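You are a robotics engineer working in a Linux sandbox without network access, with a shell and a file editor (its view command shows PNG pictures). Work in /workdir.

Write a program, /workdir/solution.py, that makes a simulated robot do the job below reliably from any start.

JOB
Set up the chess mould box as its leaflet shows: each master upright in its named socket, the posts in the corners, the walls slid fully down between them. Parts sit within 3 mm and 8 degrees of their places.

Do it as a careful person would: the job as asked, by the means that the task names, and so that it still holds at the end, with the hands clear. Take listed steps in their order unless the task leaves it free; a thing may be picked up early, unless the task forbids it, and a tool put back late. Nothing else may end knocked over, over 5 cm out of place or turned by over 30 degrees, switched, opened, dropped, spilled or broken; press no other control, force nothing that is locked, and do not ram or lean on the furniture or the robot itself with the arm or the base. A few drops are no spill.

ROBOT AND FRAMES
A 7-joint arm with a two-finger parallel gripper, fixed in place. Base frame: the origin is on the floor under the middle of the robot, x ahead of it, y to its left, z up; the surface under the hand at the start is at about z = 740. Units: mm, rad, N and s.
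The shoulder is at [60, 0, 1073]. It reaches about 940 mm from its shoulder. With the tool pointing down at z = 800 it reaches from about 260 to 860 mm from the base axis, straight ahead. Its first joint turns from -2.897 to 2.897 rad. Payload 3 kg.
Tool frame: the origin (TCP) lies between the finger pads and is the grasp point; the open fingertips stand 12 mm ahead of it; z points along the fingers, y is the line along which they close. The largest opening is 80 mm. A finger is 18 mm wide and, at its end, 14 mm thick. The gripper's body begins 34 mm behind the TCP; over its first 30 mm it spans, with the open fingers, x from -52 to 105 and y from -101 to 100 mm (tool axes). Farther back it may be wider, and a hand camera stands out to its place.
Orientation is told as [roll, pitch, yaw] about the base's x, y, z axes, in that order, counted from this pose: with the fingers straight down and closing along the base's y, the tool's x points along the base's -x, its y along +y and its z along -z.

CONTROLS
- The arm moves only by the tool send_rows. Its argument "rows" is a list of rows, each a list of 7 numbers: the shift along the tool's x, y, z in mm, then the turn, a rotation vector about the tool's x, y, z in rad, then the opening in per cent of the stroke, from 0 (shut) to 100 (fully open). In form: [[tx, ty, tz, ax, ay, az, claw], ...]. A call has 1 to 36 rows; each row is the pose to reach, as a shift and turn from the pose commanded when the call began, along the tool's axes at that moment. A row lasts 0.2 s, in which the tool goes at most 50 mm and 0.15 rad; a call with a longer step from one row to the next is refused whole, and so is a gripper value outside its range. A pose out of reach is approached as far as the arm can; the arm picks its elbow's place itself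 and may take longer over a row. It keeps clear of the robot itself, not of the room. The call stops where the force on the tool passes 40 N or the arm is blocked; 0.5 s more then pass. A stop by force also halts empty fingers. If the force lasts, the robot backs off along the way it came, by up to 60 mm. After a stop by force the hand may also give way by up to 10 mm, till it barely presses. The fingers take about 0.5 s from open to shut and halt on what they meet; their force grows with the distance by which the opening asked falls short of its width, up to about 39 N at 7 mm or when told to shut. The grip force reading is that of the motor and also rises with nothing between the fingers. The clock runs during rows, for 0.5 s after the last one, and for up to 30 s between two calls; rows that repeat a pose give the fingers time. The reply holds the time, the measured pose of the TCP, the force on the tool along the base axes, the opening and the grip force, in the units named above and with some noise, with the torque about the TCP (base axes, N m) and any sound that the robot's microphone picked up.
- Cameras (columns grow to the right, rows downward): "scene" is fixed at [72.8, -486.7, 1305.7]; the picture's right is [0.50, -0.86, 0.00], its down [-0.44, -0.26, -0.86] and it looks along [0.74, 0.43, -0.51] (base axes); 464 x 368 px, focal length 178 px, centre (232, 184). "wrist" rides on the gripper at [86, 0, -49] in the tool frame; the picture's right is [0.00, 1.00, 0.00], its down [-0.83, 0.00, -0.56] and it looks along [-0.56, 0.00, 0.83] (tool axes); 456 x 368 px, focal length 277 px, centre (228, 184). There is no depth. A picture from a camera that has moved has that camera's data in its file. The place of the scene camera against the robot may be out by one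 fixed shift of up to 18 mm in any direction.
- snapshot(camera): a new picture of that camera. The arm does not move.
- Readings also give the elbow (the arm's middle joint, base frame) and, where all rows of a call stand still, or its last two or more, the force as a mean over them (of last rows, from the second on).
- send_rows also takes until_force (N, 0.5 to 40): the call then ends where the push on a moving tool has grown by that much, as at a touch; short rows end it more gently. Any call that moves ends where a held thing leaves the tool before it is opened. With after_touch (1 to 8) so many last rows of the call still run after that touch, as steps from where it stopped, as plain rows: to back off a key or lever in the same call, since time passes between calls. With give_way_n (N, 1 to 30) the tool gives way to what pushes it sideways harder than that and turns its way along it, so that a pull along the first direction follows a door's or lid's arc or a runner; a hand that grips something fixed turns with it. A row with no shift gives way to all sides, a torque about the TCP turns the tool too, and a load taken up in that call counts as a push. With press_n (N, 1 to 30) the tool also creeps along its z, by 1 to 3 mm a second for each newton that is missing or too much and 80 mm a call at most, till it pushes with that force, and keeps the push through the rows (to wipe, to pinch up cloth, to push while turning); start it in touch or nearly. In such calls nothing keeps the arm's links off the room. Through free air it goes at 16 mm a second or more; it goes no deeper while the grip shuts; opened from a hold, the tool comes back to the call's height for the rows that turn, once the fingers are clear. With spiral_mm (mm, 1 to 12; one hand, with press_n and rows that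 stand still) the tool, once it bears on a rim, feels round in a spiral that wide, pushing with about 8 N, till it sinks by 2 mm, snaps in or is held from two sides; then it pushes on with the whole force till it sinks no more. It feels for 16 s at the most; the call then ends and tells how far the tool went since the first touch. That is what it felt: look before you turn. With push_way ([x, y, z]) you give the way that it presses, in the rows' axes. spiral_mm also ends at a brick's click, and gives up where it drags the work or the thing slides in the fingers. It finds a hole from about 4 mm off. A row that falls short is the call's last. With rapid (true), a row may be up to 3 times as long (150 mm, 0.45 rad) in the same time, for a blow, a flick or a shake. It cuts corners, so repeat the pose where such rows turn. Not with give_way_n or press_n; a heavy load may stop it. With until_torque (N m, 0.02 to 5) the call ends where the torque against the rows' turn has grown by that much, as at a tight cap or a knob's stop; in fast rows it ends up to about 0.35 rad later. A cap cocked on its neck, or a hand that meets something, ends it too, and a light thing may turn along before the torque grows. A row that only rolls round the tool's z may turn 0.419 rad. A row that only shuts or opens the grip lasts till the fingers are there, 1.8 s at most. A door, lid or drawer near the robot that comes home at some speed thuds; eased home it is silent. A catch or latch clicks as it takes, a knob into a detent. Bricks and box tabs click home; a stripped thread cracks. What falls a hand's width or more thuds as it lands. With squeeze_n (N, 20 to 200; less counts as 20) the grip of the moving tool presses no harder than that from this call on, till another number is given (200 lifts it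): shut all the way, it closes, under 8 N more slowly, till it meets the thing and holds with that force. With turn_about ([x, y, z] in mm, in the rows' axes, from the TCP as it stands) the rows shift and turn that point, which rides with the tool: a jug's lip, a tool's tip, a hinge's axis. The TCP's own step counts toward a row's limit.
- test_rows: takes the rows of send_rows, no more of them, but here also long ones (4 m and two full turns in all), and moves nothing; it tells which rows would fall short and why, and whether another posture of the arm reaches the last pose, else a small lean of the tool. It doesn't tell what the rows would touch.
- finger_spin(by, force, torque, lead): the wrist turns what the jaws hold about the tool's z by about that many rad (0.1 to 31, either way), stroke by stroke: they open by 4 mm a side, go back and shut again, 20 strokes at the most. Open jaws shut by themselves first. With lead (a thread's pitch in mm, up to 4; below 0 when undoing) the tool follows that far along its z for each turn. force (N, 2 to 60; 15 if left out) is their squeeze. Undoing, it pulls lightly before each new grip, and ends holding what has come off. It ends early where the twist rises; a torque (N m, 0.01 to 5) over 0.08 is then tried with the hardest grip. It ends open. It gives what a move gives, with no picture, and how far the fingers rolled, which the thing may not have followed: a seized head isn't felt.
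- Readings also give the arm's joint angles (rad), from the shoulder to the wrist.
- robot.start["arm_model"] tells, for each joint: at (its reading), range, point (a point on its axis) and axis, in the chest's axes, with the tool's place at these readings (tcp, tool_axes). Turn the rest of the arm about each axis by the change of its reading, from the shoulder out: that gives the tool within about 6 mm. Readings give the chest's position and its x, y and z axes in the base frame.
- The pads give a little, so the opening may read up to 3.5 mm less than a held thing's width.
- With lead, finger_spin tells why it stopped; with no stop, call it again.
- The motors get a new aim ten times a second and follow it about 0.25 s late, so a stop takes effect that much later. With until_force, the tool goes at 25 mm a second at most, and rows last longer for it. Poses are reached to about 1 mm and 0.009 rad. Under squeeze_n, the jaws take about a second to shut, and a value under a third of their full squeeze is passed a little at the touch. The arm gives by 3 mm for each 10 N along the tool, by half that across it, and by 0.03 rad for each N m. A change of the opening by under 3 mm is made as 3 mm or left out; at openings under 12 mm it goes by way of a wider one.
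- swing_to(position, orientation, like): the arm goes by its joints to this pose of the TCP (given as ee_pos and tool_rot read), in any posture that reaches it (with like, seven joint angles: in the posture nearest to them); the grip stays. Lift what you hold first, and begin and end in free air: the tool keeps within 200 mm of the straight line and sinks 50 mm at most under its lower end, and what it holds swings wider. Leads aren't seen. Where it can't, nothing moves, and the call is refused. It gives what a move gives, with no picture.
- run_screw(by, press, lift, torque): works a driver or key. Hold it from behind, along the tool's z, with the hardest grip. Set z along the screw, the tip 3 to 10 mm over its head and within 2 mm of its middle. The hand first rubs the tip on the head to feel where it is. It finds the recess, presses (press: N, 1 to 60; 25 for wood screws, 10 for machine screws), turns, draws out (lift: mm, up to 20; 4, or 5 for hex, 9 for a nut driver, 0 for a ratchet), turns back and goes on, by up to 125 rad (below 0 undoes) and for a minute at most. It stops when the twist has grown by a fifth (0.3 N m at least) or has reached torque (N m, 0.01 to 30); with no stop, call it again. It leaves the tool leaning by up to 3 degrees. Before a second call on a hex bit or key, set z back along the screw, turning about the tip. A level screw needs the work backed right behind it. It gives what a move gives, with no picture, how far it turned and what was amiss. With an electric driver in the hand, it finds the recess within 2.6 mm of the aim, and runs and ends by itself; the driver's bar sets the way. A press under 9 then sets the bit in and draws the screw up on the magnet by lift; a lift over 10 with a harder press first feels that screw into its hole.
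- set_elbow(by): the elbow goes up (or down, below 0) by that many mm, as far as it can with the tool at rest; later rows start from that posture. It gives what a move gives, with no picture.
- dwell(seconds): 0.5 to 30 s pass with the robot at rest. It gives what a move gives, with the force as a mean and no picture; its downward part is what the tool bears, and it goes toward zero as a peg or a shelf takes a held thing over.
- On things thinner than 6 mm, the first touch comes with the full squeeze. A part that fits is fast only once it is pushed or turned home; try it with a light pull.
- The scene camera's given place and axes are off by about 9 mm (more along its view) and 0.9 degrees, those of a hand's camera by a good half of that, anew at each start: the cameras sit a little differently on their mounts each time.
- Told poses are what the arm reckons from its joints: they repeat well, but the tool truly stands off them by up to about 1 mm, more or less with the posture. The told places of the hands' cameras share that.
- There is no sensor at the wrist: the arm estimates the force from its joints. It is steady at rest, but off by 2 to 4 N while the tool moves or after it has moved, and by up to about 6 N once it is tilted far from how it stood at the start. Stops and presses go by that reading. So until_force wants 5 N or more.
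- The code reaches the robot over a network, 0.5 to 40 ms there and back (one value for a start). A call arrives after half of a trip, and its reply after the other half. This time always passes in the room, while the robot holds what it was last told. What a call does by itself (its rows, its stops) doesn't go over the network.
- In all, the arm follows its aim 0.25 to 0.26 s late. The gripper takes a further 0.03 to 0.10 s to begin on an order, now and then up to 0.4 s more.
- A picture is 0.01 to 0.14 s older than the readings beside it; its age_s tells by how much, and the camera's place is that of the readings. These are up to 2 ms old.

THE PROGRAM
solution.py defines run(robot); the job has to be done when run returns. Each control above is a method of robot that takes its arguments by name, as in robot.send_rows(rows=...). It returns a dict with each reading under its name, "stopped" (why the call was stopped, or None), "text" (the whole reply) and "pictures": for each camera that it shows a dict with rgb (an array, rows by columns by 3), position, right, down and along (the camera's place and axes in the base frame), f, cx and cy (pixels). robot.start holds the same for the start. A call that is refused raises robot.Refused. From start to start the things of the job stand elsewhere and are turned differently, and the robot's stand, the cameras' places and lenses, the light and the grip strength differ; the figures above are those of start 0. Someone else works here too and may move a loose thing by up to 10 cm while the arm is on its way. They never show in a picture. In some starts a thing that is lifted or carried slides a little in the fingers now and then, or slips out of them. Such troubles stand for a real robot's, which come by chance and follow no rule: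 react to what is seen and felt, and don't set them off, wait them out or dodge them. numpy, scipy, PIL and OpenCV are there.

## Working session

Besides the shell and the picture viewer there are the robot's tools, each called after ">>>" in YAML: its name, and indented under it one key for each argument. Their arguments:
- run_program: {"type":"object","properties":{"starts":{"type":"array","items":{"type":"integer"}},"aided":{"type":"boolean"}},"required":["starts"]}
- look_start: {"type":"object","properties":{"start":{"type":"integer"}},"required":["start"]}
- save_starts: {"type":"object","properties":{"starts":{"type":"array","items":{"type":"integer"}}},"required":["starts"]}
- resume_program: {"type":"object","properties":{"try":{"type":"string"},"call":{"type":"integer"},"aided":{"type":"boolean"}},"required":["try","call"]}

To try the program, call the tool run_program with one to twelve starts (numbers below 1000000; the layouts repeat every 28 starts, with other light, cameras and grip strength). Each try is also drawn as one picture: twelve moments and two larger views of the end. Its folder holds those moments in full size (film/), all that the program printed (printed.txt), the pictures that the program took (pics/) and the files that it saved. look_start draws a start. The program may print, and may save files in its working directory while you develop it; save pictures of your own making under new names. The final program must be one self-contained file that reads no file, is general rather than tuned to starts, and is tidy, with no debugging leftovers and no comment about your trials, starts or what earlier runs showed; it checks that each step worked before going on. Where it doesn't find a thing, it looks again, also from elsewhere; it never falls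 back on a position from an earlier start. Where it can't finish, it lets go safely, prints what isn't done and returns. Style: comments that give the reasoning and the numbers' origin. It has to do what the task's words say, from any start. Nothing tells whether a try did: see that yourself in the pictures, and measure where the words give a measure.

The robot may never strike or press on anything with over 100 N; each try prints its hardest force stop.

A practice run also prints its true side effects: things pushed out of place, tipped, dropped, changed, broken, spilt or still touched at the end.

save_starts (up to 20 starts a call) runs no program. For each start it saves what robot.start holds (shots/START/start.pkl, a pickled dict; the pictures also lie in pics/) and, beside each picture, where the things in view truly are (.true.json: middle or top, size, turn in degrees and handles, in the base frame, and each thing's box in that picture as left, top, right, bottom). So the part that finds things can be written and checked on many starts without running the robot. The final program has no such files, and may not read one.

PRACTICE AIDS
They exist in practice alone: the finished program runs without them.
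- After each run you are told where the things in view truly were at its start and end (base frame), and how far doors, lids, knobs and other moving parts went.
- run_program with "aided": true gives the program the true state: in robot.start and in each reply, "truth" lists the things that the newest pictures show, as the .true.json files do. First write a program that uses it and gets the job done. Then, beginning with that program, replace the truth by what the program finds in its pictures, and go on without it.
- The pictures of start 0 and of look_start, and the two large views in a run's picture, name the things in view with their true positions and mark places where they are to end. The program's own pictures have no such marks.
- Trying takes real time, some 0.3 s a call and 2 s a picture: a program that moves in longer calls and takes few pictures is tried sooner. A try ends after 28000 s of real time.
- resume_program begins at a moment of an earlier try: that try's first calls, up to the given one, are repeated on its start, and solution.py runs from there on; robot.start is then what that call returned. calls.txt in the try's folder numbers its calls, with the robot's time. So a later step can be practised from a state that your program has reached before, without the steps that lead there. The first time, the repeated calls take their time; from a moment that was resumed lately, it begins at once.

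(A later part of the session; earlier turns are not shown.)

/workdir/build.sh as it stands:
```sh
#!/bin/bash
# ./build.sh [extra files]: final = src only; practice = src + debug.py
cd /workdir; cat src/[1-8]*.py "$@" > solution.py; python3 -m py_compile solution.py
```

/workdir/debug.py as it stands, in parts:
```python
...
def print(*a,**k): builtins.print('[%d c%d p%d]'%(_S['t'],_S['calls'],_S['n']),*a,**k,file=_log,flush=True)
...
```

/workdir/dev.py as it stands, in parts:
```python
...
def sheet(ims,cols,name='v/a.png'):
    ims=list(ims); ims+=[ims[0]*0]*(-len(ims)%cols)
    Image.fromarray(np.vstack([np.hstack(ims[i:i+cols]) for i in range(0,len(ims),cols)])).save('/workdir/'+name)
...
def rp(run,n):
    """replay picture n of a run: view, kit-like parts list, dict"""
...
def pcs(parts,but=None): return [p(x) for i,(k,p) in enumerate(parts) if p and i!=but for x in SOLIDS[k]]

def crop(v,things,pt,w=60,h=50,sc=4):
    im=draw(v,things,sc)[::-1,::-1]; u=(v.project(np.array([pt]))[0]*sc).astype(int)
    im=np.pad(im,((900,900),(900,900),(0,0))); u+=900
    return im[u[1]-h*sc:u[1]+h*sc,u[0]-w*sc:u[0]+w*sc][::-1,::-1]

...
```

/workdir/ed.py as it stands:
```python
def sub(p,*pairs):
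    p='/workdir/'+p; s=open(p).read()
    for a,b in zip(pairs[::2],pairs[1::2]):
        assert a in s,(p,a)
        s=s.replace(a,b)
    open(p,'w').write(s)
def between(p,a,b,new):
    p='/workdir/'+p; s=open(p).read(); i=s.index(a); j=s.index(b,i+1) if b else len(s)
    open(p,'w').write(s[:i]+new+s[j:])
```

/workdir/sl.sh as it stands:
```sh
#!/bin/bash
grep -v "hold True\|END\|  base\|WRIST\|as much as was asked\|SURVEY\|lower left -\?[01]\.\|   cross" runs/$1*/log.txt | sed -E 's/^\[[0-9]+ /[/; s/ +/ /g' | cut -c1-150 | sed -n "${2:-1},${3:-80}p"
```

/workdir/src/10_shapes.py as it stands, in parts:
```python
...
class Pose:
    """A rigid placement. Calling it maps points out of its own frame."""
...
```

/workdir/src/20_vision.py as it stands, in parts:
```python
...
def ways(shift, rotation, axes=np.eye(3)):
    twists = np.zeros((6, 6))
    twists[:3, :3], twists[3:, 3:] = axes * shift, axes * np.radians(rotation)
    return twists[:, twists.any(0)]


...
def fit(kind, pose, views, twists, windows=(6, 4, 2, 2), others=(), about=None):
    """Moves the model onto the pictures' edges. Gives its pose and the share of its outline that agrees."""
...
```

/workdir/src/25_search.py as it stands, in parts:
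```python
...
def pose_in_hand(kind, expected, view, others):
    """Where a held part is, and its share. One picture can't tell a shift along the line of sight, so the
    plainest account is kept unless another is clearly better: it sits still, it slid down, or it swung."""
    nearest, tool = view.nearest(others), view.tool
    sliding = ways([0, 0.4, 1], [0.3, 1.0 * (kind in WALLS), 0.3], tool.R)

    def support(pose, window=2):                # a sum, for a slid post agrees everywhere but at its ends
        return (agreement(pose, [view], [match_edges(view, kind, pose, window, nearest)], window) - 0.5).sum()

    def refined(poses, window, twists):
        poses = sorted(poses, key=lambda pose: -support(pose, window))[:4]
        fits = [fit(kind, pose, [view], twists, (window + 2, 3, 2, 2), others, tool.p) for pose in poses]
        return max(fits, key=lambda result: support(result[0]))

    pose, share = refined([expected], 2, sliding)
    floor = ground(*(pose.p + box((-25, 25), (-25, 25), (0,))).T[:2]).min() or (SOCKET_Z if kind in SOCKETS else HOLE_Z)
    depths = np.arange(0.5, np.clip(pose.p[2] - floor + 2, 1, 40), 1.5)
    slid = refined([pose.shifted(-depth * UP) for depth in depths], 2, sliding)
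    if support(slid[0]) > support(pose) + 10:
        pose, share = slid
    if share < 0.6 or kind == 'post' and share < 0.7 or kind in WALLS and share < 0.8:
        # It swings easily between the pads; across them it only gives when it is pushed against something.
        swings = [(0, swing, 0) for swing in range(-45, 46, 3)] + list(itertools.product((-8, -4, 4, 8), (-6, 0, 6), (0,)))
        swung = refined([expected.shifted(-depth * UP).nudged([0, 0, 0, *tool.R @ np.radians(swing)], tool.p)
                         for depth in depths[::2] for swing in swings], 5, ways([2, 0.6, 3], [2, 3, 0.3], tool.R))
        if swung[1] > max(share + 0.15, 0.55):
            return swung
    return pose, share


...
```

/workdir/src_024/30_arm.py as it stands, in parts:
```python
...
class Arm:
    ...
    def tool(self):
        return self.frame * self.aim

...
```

```bash
cd /workdir && sed -n 300,570p src/60_job.py
```

```text
            self.hold = view.tool.inv() * pose
            return view if np.linalg.norm(pose.p - expected.p) < 5 and angle(pose.R, expected.R) < 5 else None
        if part.kind in WALLS and foot_shift(part.kind, expected, view, 3, others) is not None:
            return view
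        pose, share = pose_in_hand(part.kind, expected, view, others)
        foot = CORNERS[part.kind][CORNERS[part.kind][:, 2] < 1]
        moved = np.linalg.norm(pose(foot) - expected(foot), axis=1).max()
        if moved < (4.5 if part.kind in WALLS else 2.5) and share > 0.3:        # the fit's own scatter
            return view
        print(f'the {part.kind} has moved in the fingers')
        self.sure = self.sure and share > 0.55 and moved < 12 and part.kind not in WALLS
        self.hold = view.tool.inv() * pose
        part.at(pose)
        return None

    def route_to(self, target):
        points = np.vstack([hand_points(self.arm.opening), self.hold(SKINS[self.part.kind])])
        return Relief(self.kit.pieces(self.part), 6).route(self.arm, points, self.arm.tool, target * self.hold.inv())

    def carry(self, target):
        """Takes the part to just over this pose, looking at it on the way. Gives the last picture,
        or None if the part has moved in the fingers."""
        arm, route, unseen = self.arm, self.route_to(target), 30
        if not route:
            raise Trouble('there is no free way')
        for pose in route:
            step = np.linalg.norm(pose.p - arm.tool.p) + angle(pose.R, arm.tool.R)
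            if step > 2:
                arm.ease(pose)
                unseen += step
            if unseen > 35 and pose is not route[-1]:
                if not self.check_hold():
                    return None
                unseen = 0
        return self.check_hold()

    def lower(self, tool, beyond):
        """Goes down to this pose and a little beyond, until the part bears. Gives the height that was left."""
        self.arm.move(tool.shifted(-beyond * UP), 10, guard=7)
        return self.arm.frame(self.arm.measured.p)[2] - tool.p[2]

    def let_go(self):
        part, self.part = self.part, None
        part.at(self.arm.tool * self.hold)
        self.arm.grip(min(max(self.arm.opening, WIDTH[part.kind]) + 8, 80))
        return part

    def seat(self, target):
        """Puts a master into its socket or a post into its hole."""
        arm, kit = self.arm, self.kit
        view = self.carry(Pose([*target.p[:2], 6], target.R))
        if not view:
            return
        kit.check_base(view)
        tool = kit.base * target * self.hold.inv()
        arm.ease(tool.shifted((3 - target.p[2]) * UP))
        if self.lower(tool, 3) > 2.5:           # it stands on the rim
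            arm.send([arm.tool] * 30, press_n=10, spiral_mm=3)
            self.check_hold()                   # the hand also sinks if the part gives way in the fingers
            if self.part.pose.p[2] - target.p[2] > 2.5 or self.part.pose.tilt > 5:
                raise Trouble(f'the {self.part.kind} does not go in')
        self.finish(target)

    def finish(self, target):
        """Lets go, backs off and looks whether the part stays in its place."""
        part = self.let_go()
        part.at(self.kit.base * target)
        self.kit.rise()
        view = self.kit.look()
        self.kit.check_base(view)
        if not self.kit.refit(part, [view]):
            part.pose = None
            raise Trouble(f'the {part.kind} is not in its place')
        if part.kind == 'king':
            self.kit.read_cross(part)

    def slide_in(self, slot):
        """Raises a wall outside its two posts, brings it over them and slides it down their slots."""
        arm, kit, half = self.arm, self.kit, CORNERS[self.part.kind][:, 0].max()
        out = unit(slot.p * [1, 1, 0])
        if not self.carry(slot.shifted(36 * out + 3 * UP)):
            return
        # Leaning in by 6 degrees, a wall that slips here comes to rest against the posts.
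        leaning = Rotation.from_rotvec(np.radians(6) * np.cross(out, UP)).as_matrix() @ slot.R
        for height in (5, 45, POST_TOP_Z + 6):
            away = 15.5 + (POST_TOP_Z - height) * np.tan(np.radians(6))
            arm.ease(Pose(slot.p + away * out + height * UP, leaning) * self.hold.inv())
            if not self.check_hold():
                return
        near = np.sign((self.hold.R.T @ [1, 0, 0])[0])          # the end that the camera sees

        def entering(along, depth, raised):
            """The tool with the wall's near corner this deep in its slot and the far one raised."""
            corner = np.array([near * half, 0, 0])
            wall = Pose().nudged([near * along, 0, POST_TOP_Z - depth, 0, near * raised / (2 * half), 0], corner)
            return kit.base * slot * wall * self.hold.inv()

        arm.ease(entering(-2, -3, 8))
        view = self.check_hold()
        if not view:
            return
        kit.check_base(view)
        # The slots are 1 mm wider and the gap 1 mm longer than the wall. The near corner goes in first, with
        # room to spare, and is pushed to the back of its slot, so that the far corner clears the other post.
        for along, depth, raised in ((-2, -3, 8), (-2, 4, 8), (1.5, 4, 8), (1.5, 5, 0), (0, 7, 0), (0, 16, 0)):
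            arm.ease(entering(along, depth, raised), 15)
        if not self.check_hold():               # a corner on top of a post swings the wall before it is felt
            return
        arm.move(entering(0, POST_TOP_Z - 5, 0), 25, guard=15)
        if self.lower(entering(0, POST_TOP_Z, 0), 3) > 2.5:
            raise Trouble('the wall does not go down')
        self.finish(slot)

    def free_spot(self, R, goal, wide, narrow):
        """The nearest bare place, on the board or in front of it, where the held part can rest in this
        attitude and be gripped again. Of the two reliefs, the wide one keeps it well away from other things."""
        kind, body = self.part.kind, SKINS[self.part.kind] @ R.T
        rest = Pose(-body[:, 2].min() * UP, R)
        tool = rest * self.hold.inv()
        floor = wide.floor(np.vstack([rest(SKINS[kind]), tool(hand_points(min(self.arm.opening + 8, 80)))]))[::3, ::3]
        x, y = wide.grid(6)
        free = (floor <= ground(x, y) + 0.1) & (ground(x, y) < 0) & (x < HANDY_X)
        for dx, dy in box(*zip(body.min(0)[:2] - 8, body.max(0)[:2] + 8), (0,))[:, :2]:
            free &= (ground(x + dx, y + dy) == ground(x, y)) & (x + dx > BENCH_X + 90) & (abs(y + dy) < BOARD_Y[1])
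        places = np.dstack([x, y, ground(x, y)])[free]
        places = places[self.arm.spans(tool.p + places, tool.R) > 3]
        places = places[np.argsort(np.linalg.norm(places - self.part.pose.p, axis=1))]
        for place in places[np.unique(np.arange(len(places) ** 0.5).astype(int) ** 2)]:      # ever more thinly
            if self.next_grip(kind, rest.shifted(place), tool.shifted(place), goal, narrow):
                return rest.shifted(place)
        return None

    def resting_place(self, goal):
        """Where and how to put the held part down so that the next grip brings it nearer to its place."""
        pose, reliefs = self.arm.tool * self.hold, [Relief(self.kit.pieces(self.part), margin) for margin in (14, 2)]
        for R in resting_attitudes(self.part.kind, pose, self.arm.tool, self.taken @ self.hold.R):
            spots = filter(None, (self.free_spot(turn('z', yaw) @ R, goal, *reliefs) for yaw in range(0, 360, 20)))
            for spot in sorted(spots, key=lambda spot: np.linalg.norm(spot.p - pose.p) + angle(spot.R, pose.R))[:5]:
                if self.route_to(spot.shifted(6 * UP)):
                    return spot
        raise Trouble('there is no room to put the part down')

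    def leaning_place(self, goal):
        """A wall that is held by its edges can only be stood on its end, where it would topple as the fingers open.
        So it is leant against a post. Gives its pose there, and the one in which it is first stood down."""
        kind, relief = self.part.kind, Relief(self.kit.pieces(self.part), 2)
        pose, tool = self.arm.tool * self.hold, self.arm.tool
        front = pose.R[:, 1] * -np.sign(pose.R[:, 1] @ tool.R[:, 2])
        top = pose.R[:, 0] * np.sign(pose.R[:, 0] @ tool.R[:, 0])
        for a, b in itertools.product((-1, 1), (1, -1)):
            # At 17 degrees its foot is clear of the cleats, and even a short wall reaches the post's top.
            foot = np.array([a * POST_X, b * (POST_Y + 10 + (POST_TOP_Z - BOARD_Z) * np.tan(np.radians(17))), BOARD_Z])
            R = Rotation.align_vectors([UP, [0, b, 0]], [top, front])[0].as_matrix() @ pose.R
            on_end = Pose(foot + CORNERS[kind][:, 0].max() * UP + [0, 2.5 * b, 0] - HEIGHT[kind] / 2 * R[:, 2], R)
            leaning, clear = (on_end.nudged([0, 0, 0, b * np.radians(lean), 0, 0], foot) for lean in (17, 9))
            if (self.allows(relief, leaning * self.hold.inv(), 80) and self.route_to(clear.shifted(6 * UP))
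                    and self.choose_grip(kind, leaning, list(grips(kind, leaning)), goal, relief)):
                return leaning, clear
        raise Trouble('there is no room to lean the wall on a post')

    def set_down(self, goal, keep):
        """Puts the part down so that it can be gripped anew. With `keep`, a wall is gripped again at once."""
        arm, kit = self.arm, self.kit
        spot, first = self.leaning_place(goal) if arm.opening > 70 else [self.resting_place(goal)] * 2
        if not self.carry(first.shifted(6 * UP)):
            return
        tool = spot * self.hold.inv()
        if first is not spot:
            arm.ease(first.shifted(3 * UP) * self.hold.inv())
            arm.move(tool.shifted(3 * UP), 15, guard=7)
        self.lower(arm.tool if first is not spot else tool, 15)
        part = self.let_go()
        part.at(spot)
        if keep and on_faces(part.kind, spot, tool):
            lengthwise = ways([6, 0.5, 0], [1, 0, 0.2], spot.R)         # the fingers have settled the rest
            part.at(fit(part.kind, spot, [kit.look()], lengthwise, (14, 8, 4, 2, 2), kit.pieces(part))[0])
            grip = self.next_grip(part.kind, part.pose, tool, goal, Relief(kit.pieces(part), 2))
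            self.take(part, grip or Grip(arm.tool, WIDTH[part.kind], False))
        else:
            kit.rise(30)
            kit.recover(spot.p)

    def deliver(self, goal):
        """Brings the held part to its place or, failing that, puts it down again."""
        troubles = 0
        for _ in range(8):
            if not self.part:
                return
            kind = self.part.kind
            # With some slack, so that a grip which was only just good enough when it was chosen still is.
            target = self.sure and self.destination(kind, goal, self.hold, Relief(self.kit.pieces(self.part), 0), 1.5)
            try:
                if not target:
                    self.set_down(goal, keep=troubles < 2)      # after that, the whole board needs a fresh look
                elif kind in WALLS:
                    self.slide_in(target)
                else:
                    self.seat(target)
            except Trouble as trouble:
                troubles += 1
                if isinstance(trouble, Dropped) or not self.part or troubles > 3:
                    raise
                print(f'{trouble}; putting the {kind} down')
                self.sure = False
                self.check_hold()
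        if self.part:
            raise Trouble('the part could not be put down in a good place')

    def abandon(self):
        """Frees the hand after a mishap, lowering first whatever it may still hold."""
        if self.part:
            if self.arm.opening > 2:
                self.lower(self.arm.tool, self.arm.tool(hand_points(20))[:, 2].min() - BOARD_Z)
            part = self.let_go()
            part.pose = None
        self.kit.rise()

    def open_steps(self):
        return [(kind, goal) for kind, goal in STEPS if not self.kit.placed(kind, goal)]

    def advance(self):
        """Works on the first step that is not done."""
        kind, goal = self.open_steps()[0]
        loose = [part for part in self.kit.loose() if part.kind == kind]
        if not loose:
            raise Trouble(f'the {kind} is missing')
        loose.sort(key=lambda part: np.linalg.norm(part.pose.p))
        part = next((part for part in loose if self.grip_for(part, goal)), None)
        if part:
            self.pick(part, goal)
            self.deliver(goal)
        else:
            self.drag(min(loose, key=lambda part: len(part.failed)))

    def work(self):
        self.kit.find_board()
        self.kit.take_stock()
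        left = []
        while left.count(len(self.open_steps())) < PATIENCE:
            left.append(len(self.open_steps()))
            try:
                if not self.open_steps():
                    self.kit.survey([0, 0])
                    if not self.open_steps():
                        return
                self.advance()
            except Trouble as trouble:
                print(f'{trouble}; looking again')
                where = self.arm.tool.p
                self.abandon()
                self.kit.recover(where)


def run(robot):
    job = Job(robot)
    for step in (job.work, job.abandon):        # whatever happens, the hand ends empty and clear
        try:
            step()
        except (Trouble, robot.Refused) as trouble:
            print(f'giving up: {trouble}')
    left = [kind for kind, _ in job.open_steps()]
    print('not done: ' + ', '.join(left) if left else 'the mould box is set up')
```

```bash
cd /workdir && ./build.sh debug.py && cat t3.py && time timeout 550 python3 t3.py 028 2>&1 | tail -40
```

```text
from dev import *
import collections
S=collections.defaultdict(list)
for run in sys.argv[1:]:
 for dd in sorted(glob.glob(f'runs/{run}*')):
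  for f in sorted(glob.glob(dd+'/p*.pkl')):
    n=int(f[-7:-4]); 
    if pickle.load(open(f,'rb'))['held'] is None: continue
    v,parts,d=rp(dd[5:]+'/',n) if 0 else rp(dd[5:],n)
    k=parts[d['held']][0]; e=v.tool*Pose(*d['hold']); F=Pose(*d['frame']); c=e([0,0,HEIGHT[k]/2])
    T=[t for t in d['truth'] or [] if k in t['name']]
    if not T: continue
    t=min(T,key=lambda t:np.linalg.norm(F(t['centre'])-c)); err=F(t['centre'])-c
    t0=time.time(); p,q=pose_in_hand(k,e,v,pcs(parts,d['held'])); t0=time.time()-t0
    foot=CORNERS[k][CORNERS[k][:,2]<1]; mv=np.linalg.norm(p(foot)-e(foot),axis=1).max()
    real=np.linalg.norm(err)>2.5
    if real or mv>2.5 or q<.45: print(dd[5:],n,k,'true',err,'t%s'%t['tilt'],'| mv %.1f q%.2f'%(mv,q),'left',F(t['centre'])-p([0,0,HEIGHT[k]/2]),'t%.0f'%p.tilt)
    else: S[k].append((mv,q,t0))
for k,a in S.items(): a=np.array(a); print(k,len(a),'mv max %.1f mean %.1f q min %.2f med %.2f t %.2f'%(a[:,0].max(),a[:,0].mean(),a[:,1].min(),np.median(a[:,1]),a[:,2].mean()))
028_start105 204 short true [ 2.11  1.1  -0.21] t0 | mv 4.2 q0.93 left [ 1.48  0.92 -2.08] t2
028_start105 215 short true [ 2.24  1.19 -0.27] t0 | mv 4.0 q0.95 left [ 1.65  0.96 -2.05] t2
028_start106 24 queen true [-0.77 -0.39  1.93] t10 | mv 6.5 q0.74 left [ 1.14 -0.51  0.35] t7
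028_start106 81 pawn true [-0.03 -0.74 -0.14] t1 | mv 10.9 q0.57 left [-3.96 -1.38  5.86] t11
028_start107 103 post true [  1.55   2.24 -22.5 ] t4 | mv 23.8 q0.87 left [ 0.13 -0.25 -0.15] t4
028_start107 104 post true [ 1.91 -0.89 -6.45] t2 | mv 1.7 q0.72 left [ 1.91 -0.11 -6.2 ] t2
028_start107 105 post true [ 1.31 -0.88 -6.18] t3 | mv 5.9 q0.84 left [ 1.31 -0.26 -0.72] t3
028_start107 152 long true [-0.18 -0.81 -0.88] t0 | mv 2.8 q0.97 left [-0.11 -0.8   1.66] t1
028_start107 155 long true [ 0.25  0.26 -0.45] t0 | mv 2.6 q0.94 left [0.06 0.21 1.14] t1
028_start107 176 long true [ 0.62  0.48 -1.16] t3 | mv 2.7 q0.93 left [ 0.41  0.95 -1.16] t5
028_start107 228 short true [-0.23 -0.31 -0.33] t5 | mv 2.8 q0.94 left [-0.15 -0.43  1.67] t4
028_start108 80 post true [  0.     0.27 -11.38] t0 | mv 11.0 q0.96 left [ 0.23  0.27 -0.36] t0
028_start108 123 post true [ 10.72   6.18 -24.29] t9 | mv 30.4 q0.91 left [ 0.67  0.05 -0.01] t9
028_start108 124 post true [-16.33   4.19 -20.19] t7 | mv 0.7 q0.42 left [-16.33   4.31 -19.7 ] t46
028_start108 125 post true [-16.24   3.69 -20.63] t7 | mv 1.0 q0.41 left [-16.24   3.83 -19.78] t47
028_start108 132 post true [  0.92   0.44 -14.32] t0 | mv 13.4 q0.91 left [ 0.92  0.31 -0.97] t0
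028_start108 147 long true [ 0.92 -0.01  0.38] t0 | mv 4.5 q0.90 left [ 0.47  0.01 -1.79] t2
028_start108 176 long true [ 1.   -0.13  0.2 ] t0 | mv 3.9 q0.82 left [ 0.61 -0.12 -1.56] t2
028_start108 196 short true [0.93 0.27 0.35] t0 | mv 2.8 q0.90 left [ 0.52  0.27 -0.94] t1
028_start108 213 short true [0.58 0.27 0.19] t0 | mv 2.8 q0.93 left [ 0.18  0.33 -1.03] t2
028_start108 220 short true [-9.65  0.65 -9.41] t6 | mv 14.7 q0.48 left [-11.06   0.31   2.58] t3
028_start108 221 short true [-10.59  -0.19   2.7 ] t6 | mv 3.8 q0.70 left [-11.76  -0.29   2.13] t5
028_start108 222 short true [-11.37  -0.41   2.72] t6 | mv 4.1 q0.72 left [-12.63  -0.51   2.01] t5
028_start108 223 short true [-10.57  -0.1    2.75] t4 | mv 3.9 q0.64 left [-11.88  -0.3    2.79] t3
028_start108 231 short true [1.25 0.62 0.28] t0 | mv 3.2 q0.77 left [ 0.82  0.75 -1.25] t2
028_start108 237 short true [-5.94  0.61 -8.86] t0 | mv 11.9 q0.56 left [-6.31  0.23  2.42] t1
028_start109 73 rook true [-1.35 -0.02  1.93] t4 | mv 5.5 q0.83 left [ 2.78 -0.17 -1.05] t1
028_start109 131 long true [-0.85 -0.05 -0.12] t0 | mv 3.9 q0.97 left [-0.61 -0.25  2.65] t1
028_start109 156 long true [ 0.74  0.46 -0.72] t0 | mv 4.3 q0.91 left [0.69 0.14 1.97] t1
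028_start109 176 long true [ 0.14 -0.21 -0.16] t0 | mv 3.8 q0.89 left [ 0.12 -0.52  2.17] t1
028_start109 187 short true [0.18 0.3  0.26] t0 | mv 2.5 q0.91 left [0.4  0.28 2.07] t1
queen 72 mv max 1.0 mean 0.3 q min 0.61 med 0.73 t 0.09
king 101 mv max 2.1 mean 0.4 q min 0.56 med 0.78 t 0.09
bishop 54 mv max 1.4 mean 0.4 q min 0.47 med 0.73 t 0.12
knight 105 mv max 1.9 mean 0.5 q min 0.72 med 0.80 t 0.07
pawn 41 mv max 0.6 mean 0.2 q min 0.49 med 0.65 t 0.14
rook 43 mv max 0.7 mean 0.4 q min 0.55 med 0.65 t 0.10
post 299 mv max 2.3 mean 0.9 q min 0.77 med 0.94 t 0.08
long 376 mv max 2.5 mean 1.4 q min 0.61 med 0.96 t 0.07
short 233 mv max 2.5 mean 1.3 q min 0.64 med 0.95 t 0.07
real	2m9.591s
user	2m7.987s
sys	0m1.011s
```

```bash
cd /workdir && cat dev.py | head -80; ./sl.sh 028_start106 | grep -n -i -A12 "PICK pawn" | head -40
```

```text
import glob,pickle,time,json,sys
for _f in sorted(glob.glob('/workdir/src/[1-8]*.py')): exec(compile(open(_f).read(),_f,'exec'))
from PIL import Image
np.set_printoptions(suppress=True,precision=2,linewidth=170)
STARTS=[1,4,7,13,14,20,24,26]
def ld(s,n): return pickle.load(open(f'/workdir/runs/012_start{s}/{n}.pkl','rb'))
def true_frame(s):
    T=json.load(open(glob.glob(f'/workdir/shots/{s%28}/**/*scene.true.json',recursive=True)[0]))['things']
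    ws=[t for t in T if 'wall' in t['name']]; psi=ws[0]['yaw']; O=np.mean([t['centre'] for t in ws],0)+turn('z',psi)@[0,242.5,0]; O[2]=765
    B=Pose(O,turn('z',psi))
    return B,[(next(k for k in COLOURS if k in t['name']),B.inv()*Pose([*t['centre'][:2],749],turn('z',t['yaw']))) for t in T if any(k in t['name'] for k in COLOURS)]
def draw(view,things,scale=1,hand=False):
    im=cv2.resize(view.rgb.astype(np.uint8),None,fx=scale,fy=scale,interpolation=cv2.INTER_CUBIC)
    for k,p in things:
        X=list(marks(view,k,p))[0]
        for u in (view.project(X)+.5)*scale-.5:
            if abs(u).max()<5000: cv2.circle(im,tuple(np.rint(u).astype(int).tolist()),int(scale>2),(255,0,255),-1)
    if hand:
        for h in view.hand: cv2.polylines(im,[cv2.convexHull(np.rint((view.project(h)+.5)*scale-.5).astype(np.int32))],True,(0,255,255))
    return im[::-1,::-1]
def sheet(ims,cols,name='v/a.png'):
    ims=list(ims); ims+=[ims[0]*0]*(-len(ims)%cols)
    Image.fromarray(np.vstack([np.hstack(ims[i:i+cols]) for i in range(0,len(ims),cols)])).save('/workdir/'+name)
def setup(s):
    B,things=true_frame(s); b,c=[Pose(*p) for p in pickle.load(open('/workdir/cal.pkl','rb'))[s]]; F=(B*b).inv()
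    def V(n):
        v=View(ld(s,n)['pictures']['wrist'],F,c,80 if n[0] in 'cmw' and len(n)==2 else 30 if n[:4] in('long','shor') else 44)
        if 'Palette' in globals() and n!='c2': v.looks_like=pal.sort(v.rgb)
        return v
    if 'Palette' in globals(): pal=Palette(V('c2'),Pose())
    return V,things
def mask(v,pieces):
    m=np.zeros(v.rgb.shape[:2],np.uint8)
    for p in pieces:
        if v.depth(p).min()>5: cv2.fillConvexPoly(m,cv2.convexHull(np.rint(v.project(p)).astype(np.int32)),1)
    return m
def rp(run,n):
    """replay picture n of a run: view, kit-like parts list, dict"""
    d=pickle.load(open(sorted(glob.glob(f'/workdir/runs/{run}*/p{n:03d}.pkl'),key=len)[0],'rb'))
    v=View(d['pic'],Pose(*d['frame']),Pose(*d['corr']),d['opening'])
    if d['grey'] is not None:
        key=tuple(d['grey'])
        if key not in _pals:
            fake=View(d['pic']); fake.rgb=np.ones_like(fake.rgb)*d['grey']; fake.project=lambda p:np.zeros((len(p),2))+50
            _pals[key]=Palette(fake,Pose())
        v.looks_like=_pals[key].sort(v.rgb)
    parts=[(k,p and Pose(*p)) for k,p in d['parts']]
    return v,parts,d
_pals={}
def pcs(parts,but=None): return [p(x) for i,(k,p) in enumerate(parts) if p and i!=but for x in SOLIDS[k]]

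def crop(v,things,pt,w=60,h=50,sc=4):
    im=draw(v,things,sc)[::-1,::-1]; u=(v.project(np.array([pt]))[0]*sc).astype(int)
    im=np.pad(im,((900,900),(900,900),(0,0))); u+=900
    return im[u[1]-h*sc:u[1]+h*sc,u[0]-w*sc:u[0]+w*sc][::-1,::-1]

def state(run,n):
    """an offline Job with the state saved with picture n"""
    class R: start=dict(ee_pos=[400,0,1000],tool_rot=[0,0,0],opening=80)
    v,parts,d=rp(run,n); job=Job(R); job.arm.frame=Pose(*d['frame']); job.arm.aim=job.arm.frame.inv()*Pose(*d['aim']); job.arm.opening=d['opening']; job.kit.base=Pose(*d['base'])
    for q,(k,p) in zip(job.kit.parts,parts):
        if p: q.at(p)
    if d['held'] is not None: job.part=job.kit.parts[d['held']]; job.hold=Pose(*d['hold']); job.taken=job.arm.tool.R
    return job
def plan(job,part,goal,o=''):
    arm,kit,kind=job.arm,job.kit,part.kind; g=None; t=time.time()
    for step in range(9):
        g=g or job.grip_for(part,goal)
        if not g:
            rel=Relief(kit.pieces(part),2)
            pl=job.plan_drag(part,rel)
            if not pl: o+=' NODRAG'; break
            shift,tool=pl
            o+=' drag(%.0f,%.0f y%.0f t%.0f)'%(*shift[:2],arm.yaw(tool),180-tool.tilt); p=part.pose.shifted(shift); p=levelled(kind,p) if kind not in SOCKETS else p
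            part.at(p.shifted(-Relief(kit.pieces(part),0).clearance(p(SKINS[kind]))*UP)); continue
        o+=' grip(y%.0f t%.0f%s)'%(arm.yaw(g.tool),180-g.tool.tilt,'' if g.useful else '!')
        if g.useful and stands(kind,part.pose): o+=' OK'; break
        pose=part.pose
        if g.then: pose=righted(kind,pose); g=g._replace(tool=g.then); o+='R'
        if kind in WALLS and pose.R[:,2]@g.tool.R[:,2]>.1: pose=upside_down(kind,pose)
33:[c197 p75] PICK pawn [-74.8 159.9 -16. ] y-176.5 t0.0
34-[c203 p77] gripped 14.8 yaw 0 tilt 0 q0.78 d[-0.4 0.2 0. ] (true-est [ 0.3 -0.2 -0.6] y177 t0)
35-[c218 p82] DONE True pawn q0.83 d[ 1.2 0.5 -0. ] (true-est [-0.4 -0.9 -0.4] y178 t0)
36-[c218 p82] PICK rook [-84.9 244.8 -16. ] y-71.6 t0.0
37-[c225 p84] gripped 20.9 yaw -0 tilt 0 q0.70 d[-0.2 -0. 0. ] (true-est [ 0.5 -0.1 -0.3] y140 t0)
38-[c242 p90] DONE True rook q0.73 d[0.3 0.1 0. ] (true-est [ 1. -0.5 -0.1] y150 t0)
39-[c242 p90] PICK post [ 85.6 150.4 -16. ] y-1.4 t0.0
40-[c251 p93] gripped 20.0 yaw -90 tilt 0 q0.94 d[0.2 1.1 0. ] (true-est [ 0.8 -1.3 0.2] y1 t0)
41-[c273 p101] DONE True post q0.82 d[ 0.6 0.4 -0. ] (true-est [ 0.1 -0.7 0.3] y0 t0)
42-[c273 p101] PICK post [ 85.1 204.9 -16. ] y180.0 t0.0
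43-[c279 p103] gripped 20.0 yaw 90 tilt 0 q0.93 d[-0.2 -0.6 0. ] (true-est [ 1. -0.4 0.1] y179 t0)
44-[c299 p110] DONE True post q0.89 d[0.4 0.4 0. ] (true-est [-0. -0.7 0.2] y-179 t0)
45-[c299 p110] PICK post [ 85.1 259.9 -16. ] y-0.1 t0.0
```

```bash
cd /workdir && cat > e.py <<'E'
from dev import *
ims=[]
for n in (80,81):
    v,parts,d=rp('028_start106',n)
    k=parts[d['held']][0]; e=v.tool*Pose(*d['hold'])
    p,q=pose_in_hand(k,e,v,pcs(parts,d['held']))
    print(n,e.p,q,fit(k,e,[v],ways([0, 0.4, 1], [0.3, 0, 0.3], v.tool.R),(4,3,2,2),pcs(parts,d['held']),v.tool.p)[1])
    ims+=[crop(v,[(k,e)],e([0,0,20])),crop(v,[(k,p)],e([0,0,20]))]
sheet(ims,2)
E
python3 e.py
```

```text
80 [-40.79  53.9    5.88] 0.6569281609473568 0.6569281609473568
81 [-22.01   0.74   5.71] 0.5676206021909099 0.4135600662711768
```

View /workdir/v/a.png

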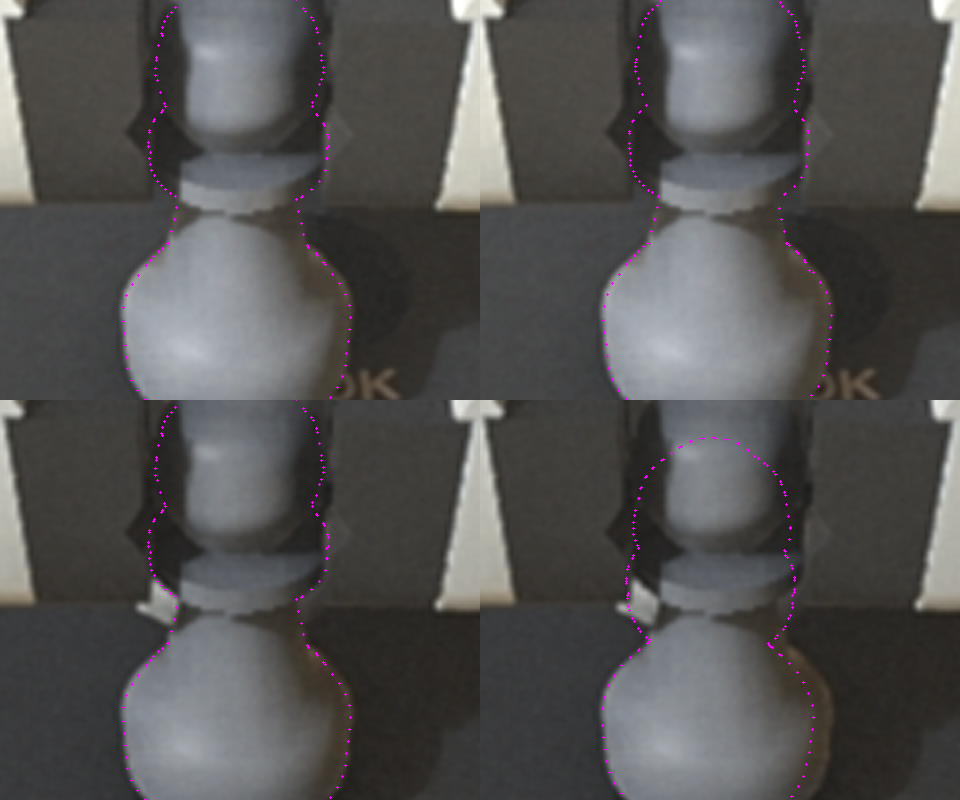

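```bash
cd /workdir && python3 - <<'E'
from ed import *
sub('src/25_search.py',"if swung[1] > max(share + 0.15, 0.55):","if swung[1] > max(share + 0.15, 0.6):")
E
./build.sh debug.py
```

```text
(no output)
```

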